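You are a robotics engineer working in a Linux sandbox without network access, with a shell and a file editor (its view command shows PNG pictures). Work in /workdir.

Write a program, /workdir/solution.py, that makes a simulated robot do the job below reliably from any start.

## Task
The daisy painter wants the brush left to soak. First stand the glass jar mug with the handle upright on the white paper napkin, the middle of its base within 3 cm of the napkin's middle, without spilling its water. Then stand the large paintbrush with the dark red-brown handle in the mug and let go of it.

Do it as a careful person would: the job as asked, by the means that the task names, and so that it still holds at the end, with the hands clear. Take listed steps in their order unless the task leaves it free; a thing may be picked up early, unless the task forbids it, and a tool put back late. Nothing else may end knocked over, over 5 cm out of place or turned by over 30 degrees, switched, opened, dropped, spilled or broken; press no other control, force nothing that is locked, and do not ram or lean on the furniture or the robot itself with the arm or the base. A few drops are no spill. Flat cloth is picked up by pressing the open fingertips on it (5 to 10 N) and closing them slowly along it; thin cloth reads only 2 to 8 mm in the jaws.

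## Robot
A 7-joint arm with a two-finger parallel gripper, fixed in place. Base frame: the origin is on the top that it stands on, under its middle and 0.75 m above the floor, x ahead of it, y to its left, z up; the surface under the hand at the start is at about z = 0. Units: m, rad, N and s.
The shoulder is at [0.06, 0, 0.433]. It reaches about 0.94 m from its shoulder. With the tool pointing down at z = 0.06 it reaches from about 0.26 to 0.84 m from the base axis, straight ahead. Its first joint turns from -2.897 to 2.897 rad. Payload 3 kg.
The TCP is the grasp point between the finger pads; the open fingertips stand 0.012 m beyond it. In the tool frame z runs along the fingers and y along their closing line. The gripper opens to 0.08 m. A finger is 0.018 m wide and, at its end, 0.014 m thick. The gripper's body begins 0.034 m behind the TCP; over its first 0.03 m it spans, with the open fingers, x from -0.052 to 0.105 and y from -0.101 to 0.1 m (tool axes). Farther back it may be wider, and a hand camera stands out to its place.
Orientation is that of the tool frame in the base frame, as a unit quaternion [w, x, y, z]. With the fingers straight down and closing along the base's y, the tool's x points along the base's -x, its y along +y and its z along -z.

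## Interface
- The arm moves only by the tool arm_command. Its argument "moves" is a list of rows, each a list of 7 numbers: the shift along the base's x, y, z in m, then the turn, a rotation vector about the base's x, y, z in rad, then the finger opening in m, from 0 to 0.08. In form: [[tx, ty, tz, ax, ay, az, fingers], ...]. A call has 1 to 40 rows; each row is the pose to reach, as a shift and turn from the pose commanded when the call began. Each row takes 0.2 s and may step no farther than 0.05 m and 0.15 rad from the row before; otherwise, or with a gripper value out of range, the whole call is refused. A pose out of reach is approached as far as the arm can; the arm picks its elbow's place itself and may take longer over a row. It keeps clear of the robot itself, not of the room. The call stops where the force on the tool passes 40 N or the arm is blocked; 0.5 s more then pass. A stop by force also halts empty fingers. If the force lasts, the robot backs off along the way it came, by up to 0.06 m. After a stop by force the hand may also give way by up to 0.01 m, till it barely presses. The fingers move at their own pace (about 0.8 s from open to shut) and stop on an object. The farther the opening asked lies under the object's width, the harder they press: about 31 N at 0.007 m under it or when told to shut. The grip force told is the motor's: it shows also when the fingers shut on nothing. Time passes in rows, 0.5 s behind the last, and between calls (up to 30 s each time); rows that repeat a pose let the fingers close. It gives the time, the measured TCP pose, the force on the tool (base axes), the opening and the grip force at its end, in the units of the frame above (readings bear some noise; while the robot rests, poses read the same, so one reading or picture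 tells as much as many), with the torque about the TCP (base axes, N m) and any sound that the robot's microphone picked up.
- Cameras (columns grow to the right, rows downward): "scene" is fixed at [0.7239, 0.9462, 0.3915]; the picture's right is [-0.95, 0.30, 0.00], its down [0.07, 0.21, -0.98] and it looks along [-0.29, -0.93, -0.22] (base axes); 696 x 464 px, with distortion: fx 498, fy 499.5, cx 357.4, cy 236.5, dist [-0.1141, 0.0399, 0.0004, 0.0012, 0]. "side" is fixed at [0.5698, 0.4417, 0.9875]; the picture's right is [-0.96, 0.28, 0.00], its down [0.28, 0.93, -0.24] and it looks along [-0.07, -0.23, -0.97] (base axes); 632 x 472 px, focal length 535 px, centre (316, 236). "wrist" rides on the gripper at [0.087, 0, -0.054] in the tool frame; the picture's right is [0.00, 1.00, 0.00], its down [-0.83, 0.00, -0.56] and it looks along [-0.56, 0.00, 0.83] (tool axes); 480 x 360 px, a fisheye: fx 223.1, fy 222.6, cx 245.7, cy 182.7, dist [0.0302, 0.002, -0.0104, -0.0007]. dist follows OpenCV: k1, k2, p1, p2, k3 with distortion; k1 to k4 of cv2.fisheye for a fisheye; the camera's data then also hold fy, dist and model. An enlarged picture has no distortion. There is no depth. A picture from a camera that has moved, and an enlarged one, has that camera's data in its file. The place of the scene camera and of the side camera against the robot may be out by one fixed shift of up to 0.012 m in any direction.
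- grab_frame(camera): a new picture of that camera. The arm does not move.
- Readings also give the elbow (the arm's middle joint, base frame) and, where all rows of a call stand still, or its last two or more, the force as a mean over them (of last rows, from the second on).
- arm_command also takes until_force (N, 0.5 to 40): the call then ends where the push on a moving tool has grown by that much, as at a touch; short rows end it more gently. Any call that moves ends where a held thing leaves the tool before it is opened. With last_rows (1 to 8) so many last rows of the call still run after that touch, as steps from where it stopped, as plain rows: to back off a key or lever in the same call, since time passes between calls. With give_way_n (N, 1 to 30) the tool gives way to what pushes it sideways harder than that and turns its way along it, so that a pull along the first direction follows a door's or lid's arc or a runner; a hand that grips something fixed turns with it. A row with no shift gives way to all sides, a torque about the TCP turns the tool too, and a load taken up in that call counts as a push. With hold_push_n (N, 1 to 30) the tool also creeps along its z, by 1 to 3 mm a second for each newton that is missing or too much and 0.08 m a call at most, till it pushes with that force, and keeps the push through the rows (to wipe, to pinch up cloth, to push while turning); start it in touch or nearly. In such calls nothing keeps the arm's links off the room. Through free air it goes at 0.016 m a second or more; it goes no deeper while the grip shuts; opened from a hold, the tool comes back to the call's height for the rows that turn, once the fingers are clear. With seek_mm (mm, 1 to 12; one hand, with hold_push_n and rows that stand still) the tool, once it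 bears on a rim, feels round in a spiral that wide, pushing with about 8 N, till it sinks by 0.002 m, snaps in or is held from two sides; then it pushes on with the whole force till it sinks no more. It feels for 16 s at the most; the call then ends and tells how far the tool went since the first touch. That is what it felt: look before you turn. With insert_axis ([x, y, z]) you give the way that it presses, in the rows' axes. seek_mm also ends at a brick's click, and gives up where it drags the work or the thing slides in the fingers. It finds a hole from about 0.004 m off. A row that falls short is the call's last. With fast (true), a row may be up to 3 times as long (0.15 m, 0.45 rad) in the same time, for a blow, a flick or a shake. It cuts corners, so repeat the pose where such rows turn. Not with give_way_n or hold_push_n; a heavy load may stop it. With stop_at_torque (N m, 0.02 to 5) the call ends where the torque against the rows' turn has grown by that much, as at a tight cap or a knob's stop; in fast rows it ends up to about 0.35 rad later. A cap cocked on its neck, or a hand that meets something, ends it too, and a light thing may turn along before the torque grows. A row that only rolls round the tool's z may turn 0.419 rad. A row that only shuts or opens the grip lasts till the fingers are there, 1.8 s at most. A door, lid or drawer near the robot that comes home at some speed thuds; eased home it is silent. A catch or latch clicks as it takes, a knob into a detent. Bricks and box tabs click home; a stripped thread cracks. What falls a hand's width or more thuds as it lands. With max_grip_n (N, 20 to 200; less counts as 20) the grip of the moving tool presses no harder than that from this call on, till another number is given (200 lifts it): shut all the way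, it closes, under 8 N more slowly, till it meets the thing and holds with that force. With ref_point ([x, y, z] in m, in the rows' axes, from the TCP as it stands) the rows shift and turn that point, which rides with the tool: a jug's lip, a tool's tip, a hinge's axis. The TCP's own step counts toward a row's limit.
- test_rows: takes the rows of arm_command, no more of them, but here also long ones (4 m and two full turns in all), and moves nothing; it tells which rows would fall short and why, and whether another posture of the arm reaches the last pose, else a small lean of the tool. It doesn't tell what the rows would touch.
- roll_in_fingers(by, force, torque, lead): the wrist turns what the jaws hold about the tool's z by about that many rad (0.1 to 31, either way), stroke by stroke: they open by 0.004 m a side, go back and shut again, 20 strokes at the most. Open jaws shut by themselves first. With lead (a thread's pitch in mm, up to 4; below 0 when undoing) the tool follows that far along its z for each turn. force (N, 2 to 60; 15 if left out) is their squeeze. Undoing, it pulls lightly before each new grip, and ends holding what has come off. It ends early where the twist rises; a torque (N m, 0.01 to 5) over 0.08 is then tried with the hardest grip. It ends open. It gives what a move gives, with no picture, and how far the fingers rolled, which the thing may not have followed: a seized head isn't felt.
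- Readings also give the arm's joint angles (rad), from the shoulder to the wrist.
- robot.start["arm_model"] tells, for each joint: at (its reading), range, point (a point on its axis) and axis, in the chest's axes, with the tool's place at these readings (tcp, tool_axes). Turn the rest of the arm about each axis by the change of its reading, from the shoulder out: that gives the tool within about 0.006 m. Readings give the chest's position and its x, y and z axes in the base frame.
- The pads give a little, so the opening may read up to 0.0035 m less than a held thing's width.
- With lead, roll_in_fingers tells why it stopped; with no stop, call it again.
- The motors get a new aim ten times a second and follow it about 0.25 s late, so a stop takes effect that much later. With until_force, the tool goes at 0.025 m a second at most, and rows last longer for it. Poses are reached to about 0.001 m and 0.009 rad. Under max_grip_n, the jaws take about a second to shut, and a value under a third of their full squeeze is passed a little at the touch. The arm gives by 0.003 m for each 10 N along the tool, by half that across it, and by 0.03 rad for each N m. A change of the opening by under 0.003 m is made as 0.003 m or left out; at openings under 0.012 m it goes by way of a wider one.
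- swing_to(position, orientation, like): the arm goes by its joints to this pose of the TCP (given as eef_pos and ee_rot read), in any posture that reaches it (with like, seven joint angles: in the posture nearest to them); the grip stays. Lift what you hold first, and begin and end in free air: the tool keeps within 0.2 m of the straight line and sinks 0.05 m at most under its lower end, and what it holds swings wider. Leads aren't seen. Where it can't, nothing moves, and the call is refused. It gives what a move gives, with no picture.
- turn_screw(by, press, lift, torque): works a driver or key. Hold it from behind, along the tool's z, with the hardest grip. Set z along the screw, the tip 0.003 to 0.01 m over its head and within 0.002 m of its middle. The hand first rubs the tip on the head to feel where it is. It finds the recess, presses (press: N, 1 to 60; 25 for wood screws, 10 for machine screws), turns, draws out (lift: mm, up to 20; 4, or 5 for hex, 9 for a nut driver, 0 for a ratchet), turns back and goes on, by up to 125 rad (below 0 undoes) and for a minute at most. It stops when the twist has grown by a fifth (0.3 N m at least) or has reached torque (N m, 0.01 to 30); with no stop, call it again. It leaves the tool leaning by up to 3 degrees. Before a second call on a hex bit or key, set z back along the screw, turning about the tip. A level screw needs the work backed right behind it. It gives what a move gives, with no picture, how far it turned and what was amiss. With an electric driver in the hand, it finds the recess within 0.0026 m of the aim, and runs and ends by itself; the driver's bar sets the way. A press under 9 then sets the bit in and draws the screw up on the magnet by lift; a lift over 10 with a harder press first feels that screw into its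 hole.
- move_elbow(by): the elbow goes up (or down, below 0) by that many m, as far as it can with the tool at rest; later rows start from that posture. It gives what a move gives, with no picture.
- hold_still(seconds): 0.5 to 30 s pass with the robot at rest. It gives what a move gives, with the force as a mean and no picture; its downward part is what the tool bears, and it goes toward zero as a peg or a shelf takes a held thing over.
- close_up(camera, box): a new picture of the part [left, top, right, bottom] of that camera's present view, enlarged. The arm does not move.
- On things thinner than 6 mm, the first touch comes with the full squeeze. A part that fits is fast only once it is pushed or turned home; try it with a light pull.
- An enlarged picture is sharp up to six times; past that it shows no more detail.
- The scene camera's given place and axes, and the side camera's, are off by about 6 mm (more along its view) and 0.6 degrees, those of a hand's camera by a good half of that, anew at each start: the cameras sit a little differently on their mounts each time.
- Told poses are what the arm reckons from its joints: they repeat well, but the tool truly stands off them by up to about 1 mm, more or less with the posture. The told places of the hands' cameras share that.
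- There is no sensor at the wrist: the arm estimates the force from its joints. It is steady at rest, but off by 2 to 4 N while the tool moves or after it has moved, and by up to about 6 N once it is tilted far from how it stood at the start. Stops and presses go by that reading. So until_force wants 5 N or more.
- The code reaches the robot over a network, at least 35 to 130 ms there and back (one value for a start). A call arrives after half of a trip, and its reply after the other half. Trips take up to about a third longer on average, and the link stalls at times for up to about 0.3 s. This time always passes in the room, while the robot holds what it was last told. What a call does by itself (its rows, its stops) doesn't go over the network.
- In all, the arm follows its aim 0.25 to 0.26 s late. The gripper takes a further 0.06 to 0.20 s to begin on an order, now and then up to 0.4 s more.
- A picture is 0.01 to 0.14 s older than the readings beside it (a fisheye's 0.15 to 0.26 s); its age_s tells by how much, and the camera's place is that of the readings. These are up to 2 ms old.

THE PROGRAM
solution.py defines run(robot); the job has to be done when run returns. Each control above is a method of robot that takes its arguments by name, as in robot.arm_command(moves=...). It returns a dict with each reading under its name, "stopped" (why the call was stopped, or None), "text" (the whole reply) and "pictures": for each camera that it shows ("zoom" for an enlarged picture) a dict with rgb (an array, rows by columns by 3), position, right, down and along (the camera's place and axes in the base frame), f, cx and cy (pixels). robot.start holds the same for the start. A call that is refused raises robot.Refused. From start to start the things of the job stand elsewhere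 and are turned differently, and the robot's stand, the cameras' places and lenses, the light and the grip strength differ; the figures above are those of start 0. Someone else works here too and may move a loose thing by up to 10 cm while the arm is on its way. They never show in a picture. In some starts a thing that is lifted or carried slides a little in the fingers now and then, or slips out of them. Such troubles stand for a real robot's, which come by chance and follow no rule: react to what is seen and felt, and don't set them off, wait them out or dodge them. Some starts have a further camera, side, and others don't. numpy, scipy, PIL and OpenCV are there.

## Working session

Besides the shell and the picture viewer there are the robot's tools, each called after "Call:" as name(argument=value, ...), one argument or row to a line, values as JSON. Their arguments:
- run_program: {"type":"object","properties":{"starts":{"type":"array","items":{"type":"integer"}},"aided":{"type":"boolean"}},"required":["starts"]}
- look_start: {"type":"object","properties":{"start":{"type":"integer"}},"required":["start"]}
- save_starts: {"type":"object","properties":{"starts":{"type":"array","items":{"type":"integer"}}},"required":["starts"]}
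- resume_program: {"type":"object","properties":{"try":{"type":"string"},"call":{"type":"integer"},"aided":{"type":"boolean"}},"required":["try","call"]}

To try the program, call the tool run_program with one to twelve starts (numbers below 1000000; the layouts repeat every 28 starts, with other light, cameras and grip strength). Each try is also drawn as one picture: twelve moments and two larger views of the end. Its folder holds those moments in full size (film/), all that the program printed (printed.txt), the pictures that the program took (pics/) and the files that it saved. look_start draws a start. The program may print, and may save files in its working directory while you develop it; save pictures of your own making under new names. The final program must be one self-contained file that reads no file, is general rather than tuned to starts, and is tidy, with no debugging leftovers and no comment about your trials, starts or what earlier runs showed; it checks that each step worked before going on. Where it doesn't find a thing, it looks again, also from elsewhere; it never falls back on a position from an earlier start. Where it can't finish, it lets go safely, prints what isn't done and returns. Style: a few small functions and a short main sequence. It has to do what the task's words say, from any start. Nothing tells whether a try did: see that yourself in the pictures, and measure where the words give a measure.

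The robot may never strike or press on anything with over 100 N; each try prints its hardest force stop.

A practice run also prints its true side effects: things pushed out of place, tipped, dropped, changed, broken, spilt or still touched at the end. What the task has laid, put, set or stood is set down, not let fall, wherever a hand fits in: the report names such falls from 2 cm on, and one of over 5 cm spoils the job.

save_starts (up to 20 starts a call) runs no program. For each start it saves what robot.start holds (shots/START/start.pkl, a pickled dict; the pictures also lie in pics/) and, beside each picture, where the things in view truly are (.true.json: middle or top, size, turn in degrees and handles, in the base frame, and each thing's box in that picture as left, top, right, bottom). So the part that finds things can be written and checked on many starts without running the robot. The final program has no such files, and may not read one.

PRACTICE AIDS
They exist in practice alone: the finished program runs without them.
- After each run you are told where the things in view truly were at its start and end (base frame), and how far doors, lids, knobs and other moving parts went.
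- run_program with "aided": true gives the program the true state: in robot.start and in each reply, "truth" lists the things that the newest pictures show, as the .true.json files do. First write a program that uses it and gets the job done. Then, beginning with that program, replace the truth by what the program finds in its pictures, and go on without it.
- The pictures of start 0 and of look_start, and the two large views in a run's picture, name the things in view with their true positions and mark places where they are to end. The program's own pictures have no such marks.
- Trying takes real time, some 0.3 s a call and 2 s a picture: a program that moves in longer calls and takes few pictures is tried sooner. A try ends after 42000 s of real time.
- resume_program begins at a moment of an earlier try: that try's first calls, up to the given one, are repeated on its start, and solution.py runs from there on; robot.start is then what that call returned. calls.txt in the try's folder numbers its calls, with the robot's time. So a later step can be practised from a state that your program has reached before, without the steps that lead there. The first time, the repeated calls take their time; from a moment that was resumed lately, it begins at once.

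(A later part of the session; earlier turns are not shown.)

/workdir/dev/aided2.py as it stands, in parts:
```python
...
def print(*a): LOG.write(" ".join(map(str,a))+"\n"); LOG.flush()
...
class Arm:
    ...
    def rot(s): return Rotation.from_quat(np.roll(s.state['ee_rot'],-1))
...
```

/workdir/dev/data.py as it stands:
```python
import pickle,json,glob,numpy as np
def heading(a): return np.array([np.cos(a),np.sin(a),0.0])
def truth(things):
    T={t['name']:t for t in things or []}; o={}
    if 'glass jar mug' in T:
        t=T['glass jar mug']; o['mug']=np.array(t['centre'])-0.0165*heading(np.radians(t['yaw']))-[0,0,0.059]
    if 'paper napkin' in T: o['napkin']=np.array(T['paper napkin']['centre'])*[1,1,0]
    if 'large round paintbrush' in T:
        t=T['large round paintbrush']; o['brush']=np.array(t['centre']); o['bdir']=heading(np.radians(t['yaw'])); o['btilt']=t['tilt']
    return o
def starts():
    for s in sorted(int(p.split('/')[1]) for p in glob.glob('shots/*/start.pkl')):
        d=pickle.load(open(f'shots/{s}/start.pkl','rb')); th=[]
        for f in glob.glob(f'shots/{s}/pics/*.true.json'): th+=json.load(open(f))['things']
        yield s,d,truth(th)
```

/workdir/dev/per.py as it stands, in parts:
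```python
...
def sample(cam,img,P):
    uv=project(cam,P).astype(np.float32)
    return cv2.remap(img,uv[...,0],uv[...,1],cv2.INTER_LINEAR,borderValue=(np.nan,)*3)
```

View /workdir/dev/m.png

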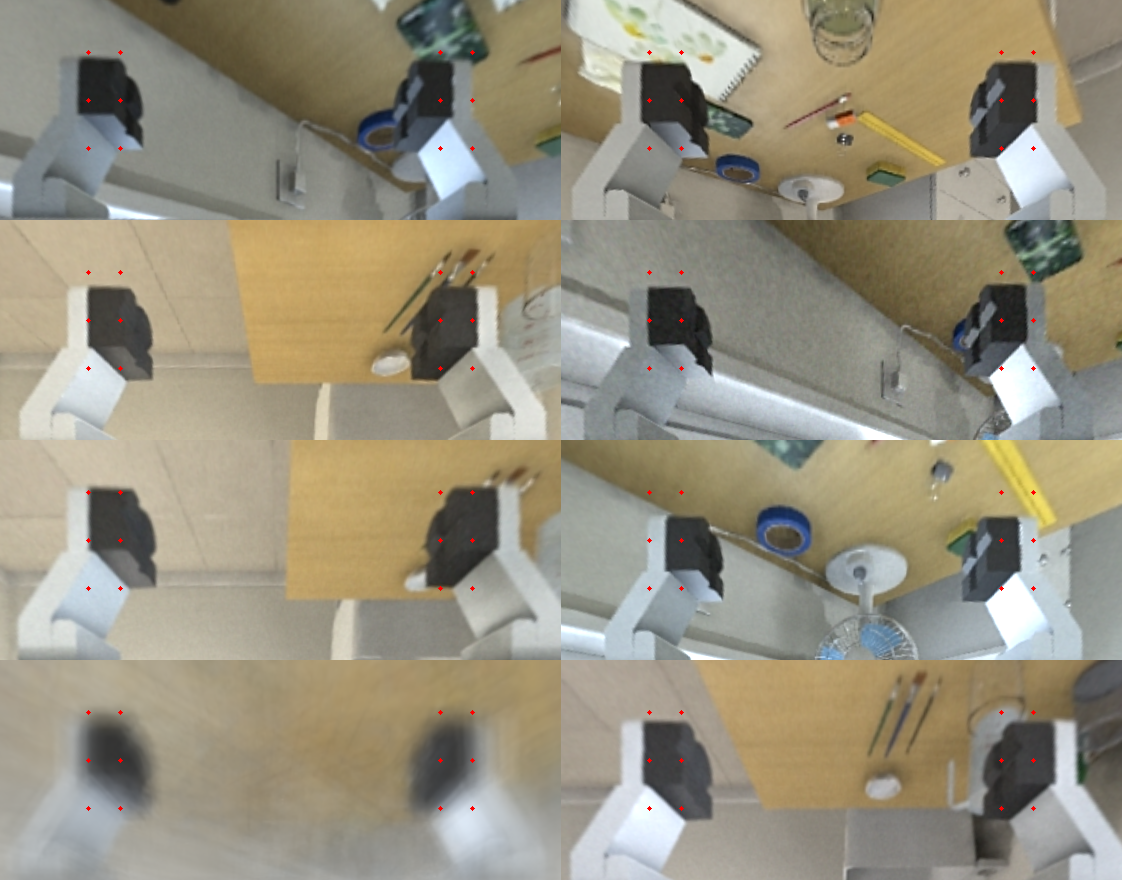

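```bash
cd /workdir && cat > dev/see.py <<'E'
import cv2
import numpy as np
from scipy.spatial.transform import Rotation

UP = np.array([0.0, 0.0, 1.0])
LEVEL = np.array([1.0, 1.0, 0.0])
def heading(angle):
    return np.array([np.cos(angle), np.sin(angle), 0.0])
def azimuth(point):
    return np.arctan2(point[1], point[0])
def tones(rgb):
    red, green, blue = np.moveaxis(np.log(rgb.astype(np.float32) + 4), -1, 0)
    return np.dstack([red - green, green - blue, green])
def desk_tone(rgb):
    pixels = tones(cv2.blur(rgb, (5, 5)))[::3, ::3].reshape(-1, 3)
    warm = (pixels[:, 0] > 0.02) & (pixels[:, 1] > 0.22) & (pixels[:, 2] > 3.5)
    pixels = pixels[warm] if warm.any() else pixels
    tone = np.median(pixels, axis=0)
    for _ in range(5):
        spread = np.abs((pixels - tone) / [0.04, 0.08, 0.6]).max(axis=1)
        tone = np.median(pixels[spread <= max(1, spread.min())], axis=0)
    return tone
class View:
    def __init__(self, camera, shift=0.0):
        self.camera = camera
        self.position = camera["position"] + shift
        self.tones = (tones(camera["rgb"]) - desk_tone(camera["rgb"])).astype(np.float32)
    def at(self, points):
        c = self.camera
        x, y, z = np.moveaxis((points - self.position) @ np.c_[c["right"], c["down"], c["along"]], -1, 0)
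        off_axis = np.hypot(x, y) + 1e-9
        angle = np.arctan2(off_axis, z)
        scale = angle * np.polyval([*c["dist"][::-1], 1], angle ** 2) / off_axis
        column = np.where(angle < 1.05, c["f"] * scale * x + c["cx"], -9).astype(np.float32)
        row = (c["fy"] * scale * y + c["cy"]).astype(np.float32)
        return np.moveaxis(cv2.remap(self.tones, column, row, cv2.INTER_LINEAR, borderValue=(np.nan,) * 3), -1, 0)
def mesh(half, step):
    ticks = np.arange(-round(half / step), round(half / step) + 1) * step
    return np.meshgrid(ticks, ticks, indexing="ij")
def plane(centre, half, step):
    x, y = mesh(half, step)
    return centre + np.dstack([x, y, 0 * x])
def near(value, wanted, spread):
    return np.exp(-0.5 * ((value - wanted) / spread) ** 2)
def mean_over(layer, region):
    return cv2.filter2D(np.nan_to_num(layer).astype(np.float32), -1, np.float32(region / region.sum()), borderType=cv2.BORDER_CONSTANT)
def peak(score, points):
    index = np.unravel_index(score.argmax(), score.shape)
    return score[index], points[index]
def pad_corners(view, pos, rot):
    out=[]
    u, v = mesh(0.02, 0.00025)
    ku, kv = mesh(0.01, 0.00025)
    for side in (-1, 1):
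        points = np.dstack([0.009 + 0 * u, side * (0.049 + u), 0.004 + v])
        light = view.at(pos + points @ rot.T)[2]
        light = np.minimum(light, np.percentile(light, 3) + 1.0)
        pad = (ku < 0) & (ku > -0.004) & (abs(kv) < 0.0063)
        around = (ku > 0) & (ku < 0.003) & (abs(kv) < 0.0063) | (ku < 0) & (ku > -0.004) & (kv > 0.0063) & (kv < 0.009)
        score = mean_over(light, around) - mean_over(light, pad)
        out.append(peak(np.where(np.maximum(abs(u), abs(v)) < 0.01, score, 0), points))
    return out
E
cat > dev/tcal.py <<'E'
import sys; sys.path.insert(0,'dev')
from data import starts,pickle,glob
from see import *
A=[]
for s,d,t in starts():
    R=Rotation.from_quat(np.roll(d['ee_rot'],-1)).as_matrix(); p=np.array(d['eef_pos'])
    (s1,a),(s2,b)=pad_corners(View(d['pictures']['wrist']),p,R); A.append([s1,s2,(a+b)[1]/2*1e3,(b-a)[1]/2*1e3,(a+b)[2]/2*1e3,(b-a)[2]*1e3])
A=np.array(A); print(A.mean(0).round(2),A.std(0).round(2),A.min(0).round(2),A.max(0).round(2))
for run in sorted(glob.glob('runs/010*')):
    A=[]
    for r in pickle.load(open(run+'/log.pkl','rb')):
        if r['width']>0.079 and r['tag'] in('sweep','napkin','mughigh','placed','brush'):
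            (s1,a),(s2,b)=pad_corners(View(r['cam']),r['pos'],r['rot']); A.append([s1,s2,(a+b)[1]/2*1e3,(b-a)[1]/2*1e3,(a+b)[2]/2*1e3,(b-a)[2]*1e3])
    A=np.array(A); print(run,np.median(A,0).round(2),np.abs(A-np.median(A,0)).max(0).round(2))
E
python3 dev/tcal.py
```

```text
[ 0.87  0.85 -0.29 48.88  3.96 -0.11] [0.07 0.12 2.4  1.91 2.32 0.49] [ 0.71  0.51 -5.63 44.12 -0.5  -1.75] [ 0.97  0.95  4.63 52.88  8.62  1.  ]
runs/010_start10 [ 0.57  0.64  2.   45.12 -0.44  1.25] [0.15 0.42 7.   5.12 1.44 3.75]
runs/010_start12 [ 0.64  0.68 -5.25 48.5   6.12 -0.5 ] [0.08 0.31 6.75 6.75 2.75 5.25]
runs/010_start13 [ 0.49  0.62  2.25 44.62  3.56 -0.5 ] [0.08 0.39 5.13 4.25 0.69 2.25]
runs/010_start14 [ 0.54  0.63  0.12 44.75  3.44  0.25] [0.21 0.46 6.5  4.88 2.06 4.5 ]
runs/010_start21 [ 0.42  0.63  4.63 48.69  3.94 -0.13] [0.14 0.4  5.   5.19 5.19 9.62]
runs/010_start27 [ 0.54  0.6   2.12 43.38  7.06  0.63] [0.12 0.38 6.   4.12 2.81 4.38]
runs/010_start6 [ 0.6   0.59  1.5  48.62  1.75 -0.5 ] [ 0.14  0.18  4.38  4.25  6.   12.5 ]
runs/010_start7 [ 0.54  0.57  2.25 44.31  5.31  1.5 ] [0.19 0.42 4.   9.94 3.19 3.5 ]
runs/010_start8 [ 0.62  0.54 -0.75 47.75  4.5   0.25] [0.14 0.2  0.38 0.12 1.5  2.75]
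runs/010_start9 [ 0.63  0.62  1.38 50.88  2.38 -0.12] [0.21 0.27 4.5  4.75 0.75 1.87]
```

```bash
cd /workdir && cat > dev/cal2.py <<'E'
import sys; sys.path.insert(0,'dev')
from per import *
rows=[]
for run in ('010_start10','010_start21','010_start6'):
    ims=[]
    for r in pickle.load(open(f'runs/{run}/log.pkl','rb')):
        if r['tag'] in('napkin','mug','placed') and len(ims)<3:
            cam=r['cam']; y=np.arange(-0.07,0.07001,0.00025); z=np.arange(0.025,-0.02,-0.00025)
            P=np.stack(np.broadcast_arrays(0.009,y[None,:],z[:,None]),-1)
            ims.append(sample(cam,cam['rgb'].astype(np.float32),r['pos']+P@r['rot'].T)); print(run,r['tag'],(r['rot'].T@(cam['position']-r['pos'])).round(4))
    rows.append(np.hstack(ims))
cv2.imwrite('dev/m.png',np.clip(np.nan_to_num(np.vstack(rows))*1.4,0,255).astype(np.uint8)[:,:,::-1])
E
python3 dev/cal2.py
```

```text
010_start10 napkin [ 0.0862  0.0002 -0.0529]
010_start10 mug [ 0.0867 -0.     -0.0528]
010_start10 placed [ 0.086   0.0002 -0.0531]
010_start21 napkin [ 0.0858 -0.0001 -0.053 ]
010_start21 mug [ 0.0867  0.0003 -0.0529]
010_start21 placed [ 0.0859 -0.0002 -0.0528]
010_start6 napkin [ 0.0865 -0.0001 -0.0527]
010_start6 mug [ 0.0865  0.0003 -0.0527]
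010_start6 mug [ 0.0866  0.     -0.0529]
```

View /workdir/dev/m.png

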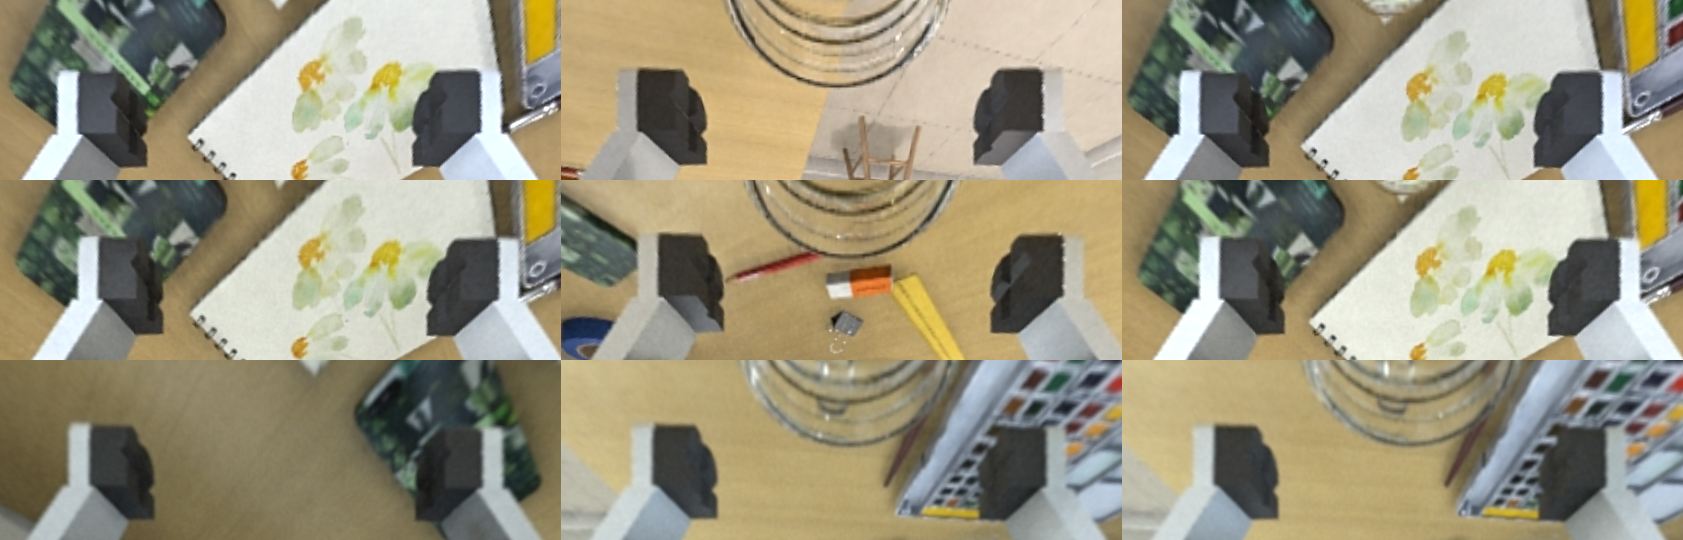

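```bash
cd /workdir && python3 - <<'E'
s=open('dev/see.py').read()
s=s[:s.index('def pad_corners')]+'''def pad_corners(view, pos, rot):
    out=[]
    u, v = mesh(0.02, 0.00025)
    ku, kv = mesh(0.01, 0.00025)
    pad = (ku < 0) & (ku > -0.003) & (abs(kv) < 0.0066)
    rim = (abs(ku) < 0.003) & (abs(kv) < 0.009) & ~pad
    for side in (-1, 1):
        points = np.dstack([0.009 + 0 * u, side * (0.049 + u), 0.004 + v])
        light = view.at(pos + points @ rot.T)[2]
        score = mean_over(light, rim) - mean_over(light, pad)
        out.append(peak(np.where(np.maximum(abs(u), abs(v)) < 0.01, score, 0), points))
    return out
'''
open('dev/see.py','w').write(s)
E
python3 dev/tcal.py
```

```text
[ 0.99  0.98 -0.16 49.17  2.4  -0.68] [0.05 0.05 2.26 1.86 2.37 0.77] [ 0.9   0.88 -5.5  44.25 -2.38 -3.25] [ 1.11  1.08  4.63 53.25  6.75  0.75]
runs/010_start10 [ 0.86  1.   -0.31 50.38 -0.88 -1.  ] [0.09 0.19 0.56 0.25 1.63 3.25]
runs/010_start12 [ 0.87  0.89 -5.25 49.    4.38  0.  ] [0.02 0.04 0.38 0.25 0.38 2.  ]
runs/010_start13 [ 0.84  0.95  1.88 48.75  2.12 -0.75] [0.15 0.17 0.5  0.38 0.62 2.  ]
runs/010_start14 [ 0.82  0.93 -2.25 49.88  2.81 -0.75] [0.12 0.18 4.62 4.5  1.06 2.  ]
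runs/010_start21 [ 0.85  0.99  4.5  50.25  2.88 -2.38] [0.07 0.19 0.5  0.25 1.25 2.62]
runs/010_start27 [ 0.84  0.97  0.38 47.69  6.06  0.63] [0.11 0.18 0.25 0.44 0.81 1.88]
runs/010_start6 [ 0.91  0.91  1.5  49.   -0.13 -0.5 ] [0.04 0.05 0.25 0.38 0.37 1.25]
runs/010_start7 [ 0.85  0.98 -2.19 49.25  4.69 -0.25] [0.09 0.18 0.44 0.25 1.31 2.  ]
runs/010_start8 [ 0.94  0.94 -0.63 48.    2.88  0.25] [0.02 0.06 0.25 0.12 0.5  1.75]
runs/010_start9 [ 0.9   0.93  1.31 51.25  0.38  0.5 ] [0.03 0.04 0.44 0.38 0.5  1.75]
```

```bash
cd /workdir && cat > dev/logs.py <<'E'
import sys; sys.path.insert(0,'dev')
from data import truth,pickle,glob
from see import *
def shift_of(L):
    A=[]
    for r in L:
        if r['width']>0.079 and r['cam'].get('model')=='fisheye':
            (_,a),(_,b)=pad_corners(View(r['cam']),r['pos'],r['rot']); C=r['rot'].T@(r['cam']['position']-r['pos'])
            A.append([0.009,0,0.0024]-0.0982/(b-a)[1]*((a+b)/2-C)-C)
    return np.median(A[:7],0)
def views(tags,pat='010*'):
    for run in sorted(glob.glob('runs/'+pat)):
        L=pickle.load(open(run+'/log.pkl','rb')); sh=shift_of(L); T={}
        for r in L[::-1]: T.update(truth(r['truth']))
        for r in L:
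            T.update(truth(r['truth']))
            if r['tag'] in tags: yield run[5:].replace('start',''),r,View(r['cam'],r['rot']@sh),dict(T)
E
cat > dev/ring.py <<'E'
from logs import *
rows={}
for run,r,v,T in views(('mughigh','placed','mug','mugdown')):
    P=plane(T['mug']+0.118*UP,0.05,0.0005); l=np.nan_to_num(v.at(P)[2])
    im=cv2.cvtColor(np.clip(128*np.exp(l),0,255).astype(np.uint8),cv2.COLOR_GRAY2BGR)
    for k in (-1,1):
        for rad in (50,60): cv2.circle(im,(100+k*rad,100),1,(0,0,255),-1); cv2.circle(im,(100,100+k*rad),1,(0,0,255),-1)
    rows.setdefault(r['tag'],{}).setdefault(run,im)
cv2.imwrite('dev/m.png',np.vstack([np.hstack(list(v.values())[:8]) for v in rows.values()]))
E
python3 dev/ring.py
```

```text
(no output)
```

View /workdir/dev/m.png

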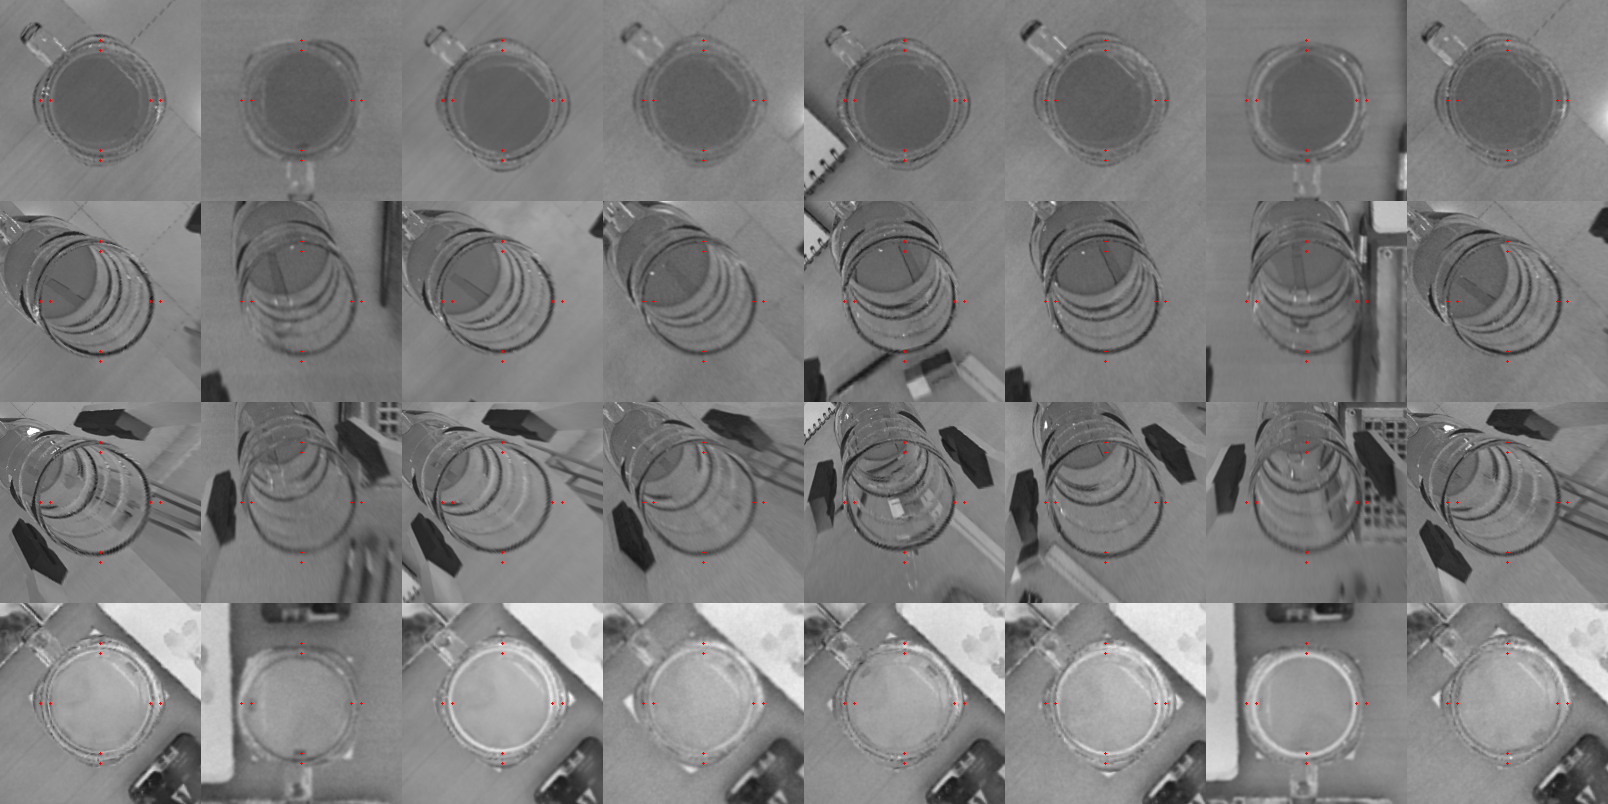

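```bash
cd /workdir && cat >> dev/see.py <<'E'
def water_map(view, centre, half, step=0.002):
    points = plane(centre + 0.08 * UP, half, step)
    red, yellow, light = view.at(points)
    murky = near(yellow - 1.7 * red, 0.3, 0.13) * (red < -0.04) * (abs(light) < 0.6)
    radius = np.hypot(*mesh(0.06, step))
    return mean_over(murky, radius < 0.028) - mean_over(murky, (radius > 0.04) & (radius < 0.05)), points * LEVEL
def rim_maps(view, mug):
    radius = np.hypot(*mesh(0.03, 0.0005))
    for foot in np.arange(0, 0.02, 0.003):
        points = plane(mug * LEVEL + (0.1165 + foot) * UP, 0.04, 0.0005)
        light = np.nan_to_num(view.at(points)[2])
        line = np.clip(cv2.GaussianBlur(light, (0, 0), 4) - light, -0.15, 0.15) / 0.15
        score = mean_over(line, abs(radius - 0.028) < 0.0007)
        score[np.hypot(*mesh(0.04, 0.0005)) > 0.006] = 0
        yield peak(score, points - 0.1165 * UP)
def napkin_map(view, centre, half, step=0.003):
    points = plane(centre + 0.004 * UP, half, step)
    red, yellow, light = view.at(points)
    cream = near(red, -0.15, 0.05) * near(yellow, -0.23, 0.08) * (light > 0.15)
    pale = (yellow < -0.12) * (light > 0.1)
    x, y = mesh(0.08, step)
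    scores = []
    for turn in np.arange(0, np.pi / 2, np.pi / 16):
        reach = np.maximum(abs(x * np.cos(turn) + y * np.sin(turn)), abs(y * np.cos(turn) - x * np.sin(turn)))
        scores.append(mean_over(cream, reach < 0.042) - mean_over(pale, (reach > 0.047) & (reach < 0.056)))
    return np.max(scores, axis=0), points * LEVEL
E
cat > dev/tf.py <<'E'
from logs import *
res={}
for run,r,v,T in views(('sweep','mughigh','placed','napkin','carry','mug','mugdown')):
    c=v.position*LEVEL; half=0.42 if r['tag']=='sweep' else 0.25
    for name,f in (('mug',water_map),('napkin',napkin_map)):
        if r['tag'] in('mug','mugdown') or (name=='mug' and r['tag']=='carry'): continue
        S,P=f(v,c,half); t=T[name]*LEVEL; D=np.linalg.norm(P-t,axis=-1)
        s,p=peak(np.where(D<0.03,S,-1),P); fs,fp=peak(np.where(D>0.06,S,-1),P)
        res.setdefault((name,r['tag']),[]).append((s,np.linalg.norm(p-t)*1e3,fs,np.linalg.norm(t-c)))
    if r['tag'] in('mug','mugdown'):
        s,p=max(rim_maps(v,T['mug']),key=lambda a:a[0]); e=r['rot'].T@(p-T['mug'])*1e3
        f=max(max(rim_maps(v,T['mug']+0.015*heading(a)),key=lambda a:a[0])[0] for a in np.arange(0,6.2,0.785))
        res.setdefault(('rim',r['tag']),[]).append((s,*e,f))
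np.set_printoptions(linewidth=250,precision=2,suppress=True)
for k,A in res.items():
    A=np.array(A); print(k)
    if k[0]=='rim': print(A.T); continue
    print('  false',np.sort(A[:,2])[::-1][:6]); A=A[A[:,3]<0.26]
    if len(A) and (k[1]=='sweep' or k in[('mug','mughigh'),('mug','placed'),('napkin','napkin'),('napkin','carry'),('napkin','placed')]): print('  true',A[:,0],'\n  err',A[:,1].round(0))
E
time python3 dev/tf.py
```

```text
('mug', 'sweep')
  false [0.61 0.55 0.54 0.53 0.53 0.5 ]
  true [0.83 0.67 0.53 0.84 0.87 0.44 0.76 0.57 0.86 0.85 0.68 0.85 0.58] 
  err [1. 6. 2. 8. 3. 6. 5. 5. 2. 3. 8. 4. 8.]
('napkin', 'sweep')
  false [0.33 0.31 0.3  0.29 0.28 0.25]
  true [0.82 0.86 0.83 0.77 0.82 0.8  0.85 0.8  0.8  0.82] 
  err [ 2.  7.  5.  4.  8.  1.  5.  6.  4. 10.]
('mug', 'napkin')
  false [0.29 0.29 0.29 0.28 0.26 0.26]
('napkin', 'napkin')
  false [0.33 0.31 0.29 0.24 0.21 0.21]
  true [0.82 0.84 0.81 0.8  0.83 0.83 0.86 0.84 0.8  0.84] 
  err [2. 5. 4. 3. 6. 1. 4. 2. 2. 5.]
('mug', 'mughigh')
  false [0.32 0.26 0.22 0.21 0.2  0.2 ]
  true [0.93 0.94 0.94 0.92 0.92 0.91 0.87 0.96 0.97 0.91 0.94 0.89 0.92] 
  err [3. 3. 1. 2. 1. 3. 2. 0. 1. 1. 1. 3. 3.]
('napkin', 'mughigh')
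  false [0.34 0.3  0.28 0.23 0.19 0.17]
('rim', 'mug')
[[ 0.36  0.51  0.49  0.42  0.52  0.43  0.42  0.36  0.35  0.41  0.5   0.48  0.47]
 [ 4.97  3.53  3.54  2.22  5.66  5.84  1.41  0.44  1.43  0.69  0.29  0.98  2.78]
 [ 0.61 -0.65 -0.67 -0.3   0.12 -0.45  0.5   0.55  0.67  0.17  0.4   0.54 -1.86]
 [-2.99 -3.02 -3.    0.   -3.   -2.99 -0.   -0.   -0.01 -0.    0.   -0.   -3.01]
 [ 0.18  0.29  0.3   0.21  0.2   0.16  0.21  0.27  0.35  0.28  0.19  0.23  0.24]]
('rim', 'mugdown')
[[ 0.34  0.49  0.45  0.49  0.38  0.51  0.49  0.5   0.49  0.37  0.54  0.5   0.41]
 [ 0.62  0.26  0.    2.78 -0.35  1.85  4.75  0.44  1.43 -0.43  0.29  1.39 -1.36]
 [-0.93  0.66  0.    0.52 -0.36 -1.04  0.1   0.55  0.67  0.26  0.4   0.26  0.38]
 [ 0.   -0.    0.    0.    0.   -0.01 -2.99 -0.   -0.01 -0.    0.   -0.    0.01]
 [ 0.21  0.29  0.24  0.24  0.26  0.18  0.2   0.27  0.26  0.21  0.24  0.23  0.3 ]]
('napkin', 'carry')
  false [0.44 0.43 0.43 0.37 0.34 0.34]
  true [0.83 0.86 0.84 0.81 0.81 0.81 0.83 0.78 0.81 0.8 ] 
  err [1. 2. 4. 3. 4. 1. 3. 0. 3. 3.]
('mug', 'placed')
  false [0.27 0.27 0.26 0.25 0.24 0.24]
  true [0.58 0.57 0.67 0.59 0.56 0.72 0.56 0.67 0.69 0.71] 
  err [2. 7. 5. 3. 6. 2. 3. 5. 1. 4.]
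('napkin', 'placed')
  false [0.23 0.22 0.21 0.21 0.17 0.15]
  true [-0.02  0.01 -0.01  0.03  0.01  0.05  0.03 -0.02  0.02  0.02] 
  err [29. 27. 29. 29. 29. 30. 30. 29.  4. 27.]
real	0m15.046s
user	0m15.064s
sys	0m0.191s
```

```bash
cd /workdir && cat > dev/tr.py <<'E'
from logs import *
def rim(view, mug, R, Z, w, cap):
    x, y = mesh(0.006, 0.001)
    feet = np.concatenate([mug*LEVEL + np.c_[x.ravel(), y.ravel(), 0*x.ravel()+h] for h in np.arange(-0.002, 0.02, 0.002)])
    ring = np.array([heading(a) for a in np.arange(0, 2*np.pi, np.pi/30)])
    inner, line, outer = (view.at(feet[:, None] + Z*UP + r*ring)[2] for r in (R-w, R, R+w))
    return peak(np.nan_to_num(np.clip((np.minimum(inner, outer) - line)/cap, 0, 1)).mean(axis=1), feet)
V=list(views(('mug','mugdown','placed','mughigh')))
np.set_printoptions(linewidth=250,precision=2,suppress=True)
for R,Z,w,cap in [(0.028,0.1165,0.002,0.1),(0.0287,0.1165,0.002,0.1),(0.0287,0.1165,0.0025,0.1),(0.0287,0.1165,0.0025,0.05),(0.0293,0.1165,0.0025,0.1)]:
  for tag in('mug','mugdown'):
    A=[]
    for run,r,v,T in V:
        if r['tag']!=tag: continue
        s,p=rim(v,T['mug'],R,Z,w,cap); e=(p-T['mug'])*1e3; e=[e@r['rot'][:,0],e@r['rot'][:,1],e[2]]
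        f=max(rim(v,T['mug']+0.015*heading(a),R,Z,w,cap)[0] for a in np.arange(0,6.2,0.785)); A.append([s,f,*e])
    A=np.array(A); print(R,Z,w,cap,tag,'true',A[:,0].min().round(2),A[:,0].mean().round(2),'false',A[:,1].max().round(2),A[:,1].mean().round(2),'err',A[:,2:].mean(0),A[:,2:].std(0))
for run,r,v,T in V:
    if r['tag']=='placed': print(run,np.median(v.at(plane(T['mug']+0.08*UP,0.018,0.002)).reshape(3,-1),1),end='; ')
ims=[]
for run,r,v,T in views(('sweep',)):
    S,P=water_map(v,v.position*LEVEL,0.42); fs,fp=peak(np.where(np.linalg.norm(P-T['mug']*LEVEL,axis=-1)>0.06,S,-1),P)
    if fs>0.4:
        ex=T['bdir']; print('\n',run,round(fs,2),'desk',((fp-T['napkin'])@np.c_[ex,np.cross(ex,UP)]),'dist cam',np.linalg.norm((fp-v.position)[:2]).round(2),end='')
E
python3 dev/tr.py
```

```text
0.028 0.1165 0.002 0.1 mug true 0.51 0.61 false 0.67 0.55 err [2.48 0.05 1.23] [2.63 0.92 2.01]
0.028 0.1165 0.002 0.1 mugdown true 0.56 0.65 false 0.53 0.47 err [1.32 0.41 0.46] [2.82 0.54 1.15]
0.0287 0.1165 0.002 0.1 mug true 0.5 0.62 false 0.61 0.5 err [1.45 0.31 0.  ] [2.64 1.   1.75]
0.0287 0.1165 0.002 0.1 mugdown true 0.55 0.64 false 0.48 0.43 err [-0.58  0.24 -0.62] [2.79 0.54 0.92]
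0.0287 0.1165 0.0025 0.1 mug true 0.51 0.68 false 0.6 0.52 err [1.76 0.22 0.15] [2.28 1.06 1.66]
0.0287 0.1165 0.0025 0.1 mugdown true 0.6 0.7 false 0.54 0.48 err [ 0.38 -0.06 -0.31] [2.68 0.73 1.07]
0.0287 0.1165 0.0025 0.05 mug true 0.58 0.72 false 0.69 0.59 err [1.68 0.2  0.15] [2.25 1.07 1.66]
0.0287 0.1165 0.0025 0.05 mugdown true 0.65 0.73 false 0.57 0.52 err [1.16 0.05 0.  ] [1.75 0.81 0.78]
0.0293 0.1165 0.0025 0.1 mug true 0.55 0.67 false 0.59 0.5 err [ 0.95  0.28 -0.77] [2.37 1.36 1.48]
0.0293 0.1165 0.0025 0.1 mugdown true 0.57 0.7 false 0.54 0.48 err [-1.72  0.27 -1.38] [1.86 0.49 0.92]
010_10 [-0.2   0.11  0.25]; 010_12 [-0.19  0.13  0.15]; 010_13 [-0.2   0.09  0.3 ]; 010_14 [-0.19  0.12  0.29]; 010_21 [-0.19  0.13  0.24]; 010_27 [-0.19  0.08  0.3 ]; 010_6 [-0.19  0.12  0.18]; 010_7 [-0.2   0.08  0.28]; 010_8 [-0.19  0.1   0.21]; 010_9 [-0.19  0.09  0.2 ]; 
 010_10 0.48 desk [ 0.11 -0.02] dist cam 0.33
 010_10 0.49 desk [ 0.11 -0.07] dist cam 0.41
 010_12 0.61 desk [ 0.12 -0.05] dist cam 0.35
 010_12 0.42 desk [ 0.14 -0.02] dist cam 0.14
 010_12 0.4 desk [-0.12 -0.32] dist cam 0.51
 010_13 0.45 desk [ 0.11 -0.01] dist cam 0.27
 010_13 0.53 desk [ 0.13 -0.05] dist cam 0.37
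 010_14 0.54 desk [ 0.11 -0.02] dist cam 0.33
 010_14 0.53 desk [ 0.11 -0.07] dist cam 0.41
 010_21 0.45 desk [ 0.11 -0.02] dist cam 0.32
 010_21 0.47 desk [ 0.11 -0.07] dist cam 0.41
 010_27 0.5 desk [ 0.11 -0.03] dist cam 0.33
 010_27 0.48 desk [ 0.12 -0.08] dist cam 0.41
 010_6 0.55 desk [ 0.14 -0.05] dist cam 0.31
 010_6 0.42 desk [ 0.16 -0.01] dist cam 0.09
 010_7 0.47 desk [ 0.11 -0.02] dist cam 0.33
 010_7 0.48 desk [ 0.11 -0.07] dist cam 0.41
 010_8 0.5 desk [ 0.14 -0.07] dist cam 0.37
 010_8 0.46 desk [ 0.15 -0.02] dist cam 0.15
 010_9 0.45 desk [ 0.13 -0.05] dist cam 0.3
 010_9 0.45 desk [ 0.17 -0.01] dist cam 0.09
```

```bash
cd /workdir && python3 - <<'E'
s=open('dev/see.py').read()
s=s.replace("murky = near(yellow - 1.7 * red, 0.3, 0.13) * (red < -0.04) * (abs(light) < 0.6)","murky = near(yellow, 0.08, 0.1) * (abs(red + 0.16) < 0.11) * (light > -0.4)")
s=s.replace("abs(radius - 0.028) < 0.0007","abs(radius - 0.0287) < 0.0008").replace("score[np.hypot(*mesh(0.04, 0.0005)) > 0.006] = 0","score[np.hypot(*mesh(0.06, 0.0005)) > 0.03] = 0").replace("* UP, 0.04, 0.0005)","* UP, 0.06, 0.0005)")
s+='''
def unit(vector):
    return vector / np.linalg.norm(vector, axis=-1, keepdims=True)
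def dark_red(tone):
    red, yellow, light = tone
    return np.nan_to_num(np.clip((red - 0.5 * yellow - 0.04) / 0.12, 0, 1) * np.clip((-light - red - 0.15) / 0.3, 0, 1))
def handle_lines(view, centre, half, step=0.002):
    points = plane(centre + 0.005 * UP, half, step)
    layer = dark_red(view.at(points))
    x, y = mesh(0.086, step)
    for turn in np.arange(0, np.pi, np.pi / 60):
        along, across = x * np.cos(turn) + y * np.sin(turn), abs(y * np.cos(turn) - x * np.sin(turn))
        line, flanks = (abs(along) < 0.085) & (across < 0.0035), (abs(along) < 0.085) & (abs(across - 0.011) < 0.002)
        yield mean_over(layer, line) - mean_over(layer, flanks), points, heading(turn)
def brush_score(view, ends, ways):
    s = np.linspace(0.002, 0.168, 40)
    radius = np.interp(s, [0, 0.02, 0.06, 0.12, 0.17], [0.003, 0.0037, 0.0047, 0.0053, 0.0048])[:, None]
    axis = ends[:, None] + s[:, None] * ways[:, None]
    across = unit(np.cross(ways[:, None], axis - view.position))
    def paint(points):
        return dark_red(view.at(points)).mean(axis=1)
    def stretch(first, last):
        return ends[:, None] + np.linspace(first, last, 8)[:, None] * ways[:, None]
    sides = sum(paint(axis + k * radius * across) - paint(axis + (k * radius + np.sign(k) * radius) * across) for k in (-0.85, -0.6, -0.3, 0.3, 0.6, 0.85)) / 6
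    caps = paint(stretch(0, 0.008)) - paint(stretch(-0.008, 0)) + paint(stretch(0.16, 0.17)) - paint(stretch(0.17, 0.18))
    ferrule, bristles = (np.nan_to_num(np.clip(view.at(stretch(a, b))[2], -1, 0)).mean(axis=1) for a, b in ((0.173, 0.197), (0.202, 0.215)))
    return sides + 0.1 * caps + 0.2 * (ferrule - bristles)
def fit_brush(view, end, way, spread):
    random = np.random.default_rng(0)
    best = np.array([end, end + 0.17 * way])
    for shrink in 0.7 ** np.arange(8):
        pairs = best + shrink * random.normal(size=(300, 2, len(spread))) @ spread
        score = brush_score(view, pairs[:, 0], unit(pairs[:, 1] - pairs[:, 0]))
        best = pairs[np.argsort(score)[-10:]].mean(axis=0)
    return score.max(), best[0], unit(best[1] - best[0])
'''
open('dev/see.py','w').write(s)
E
cat > dev/tb.py <<'E'
from logs import *
import time
np.set_printoptions(linewidth=250,precision=2,suppress=True)
res={}; ims=[]; rng=np.random.default_rng(1)
for run,r,v,T in views(('sweep','brush','brushlow','swung','brushlow2','held0','tilt','aim')):
    c=v.position*LEVEL; d=T['bdir']; e=T['brush']-0.1125*d; n=np.cross(UP,d); tag=r['tag']
    if tag in('sweep','brush'):
        L=list(handle_lines(v,c,0.42 if tag=='sweep' else 0.25)); D=np.linalg.norm(L[0][1]-(e+0.085*d),axis=-1)
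        s,p,w=max(((*peak(np.where(D<0.03,S,-1),P),w) for S,P,w in L),key=lambda a:a[0]); fs=max(np.where(D>0.12,S,-1).max() for S,P,w in L)
        F=[fit_brush(v,p-0.085*k*w,k*w,0.005*np.eye(3)[:2]) for k in ((1,-1) if w@d>0 else (-1,1))]
        if np.linalg.norm((T['brush']-c)[:2])>0.25: res.setdefault('far',[]).append([fs]); continue
        res.setdefault(tag,[]).append([s,fs,F[0][0],F[1][0],(F[0][1]-e)@d*1e3,(F[0][1]-e)@n*1e3,np.degrees(F[0][2]@n)])
    elif tag in('brushlow','swung','brushlow2'):
        s,p,w=fit_brush(v,e+rng.normal(size=3)*0.003*LEVEL,d,0.004*np.eye(3)[:2]); res.setdefault(tag,[]).append([s,(p-e)@d*1e3,(p-e)@n*1e3,np.degrees(w@n)])
    elif r['width']<0.012:
        R=r['rot']; s,p,w=fit_brush(v,r['pos']+R@[0.07,0,0.008],-R[:,0],np.array([0.006*R[:,0],0.001*R[:,1],0.01*R[:,2]]))
        res.setdefault(tag,[]).append([s,*(R.T@(p+0.225*w-r['pos'])*1e3),(R.T@(p-r['pos'])*1e3)[2]])
    if run in('010_6','010_13','010_21') and tag in('brushlow','tilt','brush') and (run,tag) not in res:
        res[run,tag]=0; ims.append((dark_red(np.moveaxis(v.tones,-1,0))*255).astype(np.uint8))
for k,A in res.items():
    if A: print(k); print(np.array(A).T if k!='far' else np.max(A))
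cv2.imwrite('dev/m.png',np.vstack([np.hstack(ims[i:i+3]) for i in (0,3,6)]))
E
time python3 dev/tb.py
```

```text
far
0.5778421
sweep
[[ 0.82  0.88  0.85  0.82  0.86  0.94  0.81  0.85  0.84  0.93  0.81  0.88  0.91  0.82  0.86  0.58  0.91  0.9 ]
 [ 0.42  0.45  0.42  0.42  0.4   0.53  0.39  0.4   0.43  0.47  0.4   0.38  0.26  0.43  0.39  0.51  0.44  0.29]
 [ 1.05  1.08  0.95  0.92  1.05  1.1   0.94  0.93  1.05  1.1   1.03  1.04  1.03  1.01  1.02  0.75  1.06  1.  ]
 [ 0.81  0.87  0.69  0.65  0.76  0.85  0.68  0.72  0.79  0.82  0.73  0.81  0.75  0.77  0.78  0.5   0.77  0.77]
 [-1.33 -0.23 -2.33 -1.13 -3.9  -6.02  1.19 -1.51 -4.51 -5.13 -2.04  1.21 -3.36 -1.07 -2.48 -2.88 -2.73 -4.88]
 [-1.24 -1.39  4.52  1.92 -0.05 -2.2   0.16  1.83 -2.12 -3.59 -1.73 -1.69  3.38 -2.14 -1.79  0.33  1.45  0.57]
 [-0.   -0.09 -0.62 -0.91 -0.69 -0.18 -0.63 -0.8  -0.5  -0.39  0.31  0.27 -0.71 -0.33 -0.21  0.78 -0.45 -0.17]]
brush
[[ 0.84  0.94  0.91  0.83  0.86  0.76  0.88  0.8   0.93  0.91  0.94  0.82  0.9   0.94  0.85  0.88  0.85]
 [ 0.42  0.44  0.29  0.4   0.37  0.4   0.44  0.37  0.41  0.29  0.28  0.42  0.38  0.29  0.31  0.31  0.35]
 [ 1.12  1.21  1.18  1.12  1.13  0.99  1.17  0.98  1.19  1.22  1.22  1.07  1.2   1.18  1.17  1.16  1.1 ]
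 [ 0.88  0.88  0.88  0.87  0.87  0.79  0.9   0.79  0.88  0.88  0.91  0.87  0.9   0.88  0.88  0.87  0.83]
 [-2.39 -2.82 -2.89 -3.81 -2.36 -2.31 -4.35 -1.11 -1.89 -1.63 -1.   -3.42 -2.58 -2.22 -2.93 -2.8  -3.29]
 [-1.53  2.18  1.62 -0.22 -1.11 -0.83 -1.64 -1.93  1.96 -0.95  0.77 -0.38  2.44  1.02  1.94  1.01  0.84]
 [-0.12 -0.21  0.25 -0.33  0.12 -0.17 -0.44  0.49 -0.27  0.57  0.03 -0.21 -0.23  0.24 -0.32  0.16 -0.1 ]]
brushlow
[[ 0.79  0.98  0.53  0.65  0.7   0.66  0.98  0.68  0.99  0.88]
 [ 7.24  0.13 -6.55 -5.1  -5.2  -4.87  4.78 -4.91  0.71  4.61]
 [ 0.    1.67  0.73  0.04 -0.02  0.17  0.44  0.85  1.42  0.13]
 [-0.57 -1.46 -1.06 -1.59 -1.2  -0.85 -0.77 -1.67 -0.88 -0.92]]
swung
[[ 0.78  1.02  0.47  0.58  0.64  0.6   0.97  0.72  1.02  0.79]
 [ 5.79  1.27 -6.21 -5.59 -4.65 -3.93  5.    0.12  4.94  5.82]
 [ 0.42  0.88 -0.32 -0.32 -1.03  0.04  0.42  0.31 -0.25 -0.77]
 [ 0.03 -0.55 -0.56 -0.9  -0.57 -0.41 -0.68  0.14  0.15 -0.26]]
brushlow2
[[ 1.02  1.13  1.15  0.75  0.71  0.9   0.96  0.92  1.11  1.11  1.11  0.98  1.12  1.13  1.12  0.99]
 [ 3.67  1.51  1.5  -1.22 -0.15  1.34 -1.48  5.41  2.41  3.23  4.17  1.8   2.51  2.39  1.7   2.43]
 [ 0.59  1.11  1.37  0.61 -0.09  0.44 -0.53 -0.86  0.53 -0.67  0.53  0.56  0.62  0.96  1.56  0.05]
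 [-0.38 -0.66 -0.6  -0.38 -0.18 -0.69 -0.34  0.68 -0.82 -0.23 -0.82 -0.41 -0.63 -0.59 -1.01 -0.68]]
held0
[[   0.97    0.99    0.99    0.91    0.86    0.87    0.9     0.88    1.      1.02    0.98    0.89    0.99    0.98    1.      0.97]
 [-150.85 -152.26 -153.05 -144.87 -147.48 -151.35 -149.53 -151.06 -153.76 -154.58 -152.38 -153.16 -153.05 -153.46 -152.07 -149.85]
 [  -0.17   -0.46    0.03    0.98    1.21   -0.54    0.6     0.24   -0.88   -1.19   -0.33   -0.6     0.03   -0.65   -0.64   -1.02]
 [  36.22   -0.43   -0.63   53.81   53.45   43.51   47.45   43.83    3.64    3.31   35.08   35.07   30.17   34.83   33.21   35.98]
 [   8.81   19.21   25.1     4.58    6.99   15.88    8.86    8.91   18.02   15.93   13.93   12.22   12.74   12.35   12.97    7.7 ]]
tilt
[[   1.03    0.36    0.93    0.48    1.02    0.99    0.98    0.96    0.29    0.28    1.03    1.      0.26    0.52    0.58    0.97]
 [-151.97 -144.55 -155.51 -135.99 -153.46 -154.03 -151.77 -154.2  -141.48 -141.96 -168.8  -154.76 -140.82 -149.72 -147.96 -152.62]
 [  -0.36   -0.     -0.47    0.75    1.     -1.23    1.34    0.47   -2.37   -1.18    0.45   -0.56   -2.63    1.58    0.5    -2.13]
 [  36.43   34.07    0.68    1.24   36.99   35.7    34.86   39.83   31.44   32.78    9.88   30.43   29.67   22.93   24.13    5.2 ]
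 [   9.08   25.84   28.16   54.25   13.01   13.32   14.57   13.63   31.03   27.75    9.97   15.16   13.55   49.76   48.6    12.76]]
aim
[[   0.86    0.72    0.88    0.76    0.89    0.88    0.77    0.84    0.81]
 [-152.08 -153.85 -153.14 -157.28 -153.69 -157.42 -154.9  -156.93 -152.21]
 [   0.05    0.28    2.66   -1.48    2.47    1.6    -0.33    0.29   -2.14]
 [  43.33   -1.15   50.75   43.8    39.07   36.4     5.15   33.81   40.15]
 [   9.84   31.11   15.68   18.88   17.52   19.24   21.34   18.48   17.99]]
real	1m15.470s
user	1m15.267s
sys	0m0.392s
```

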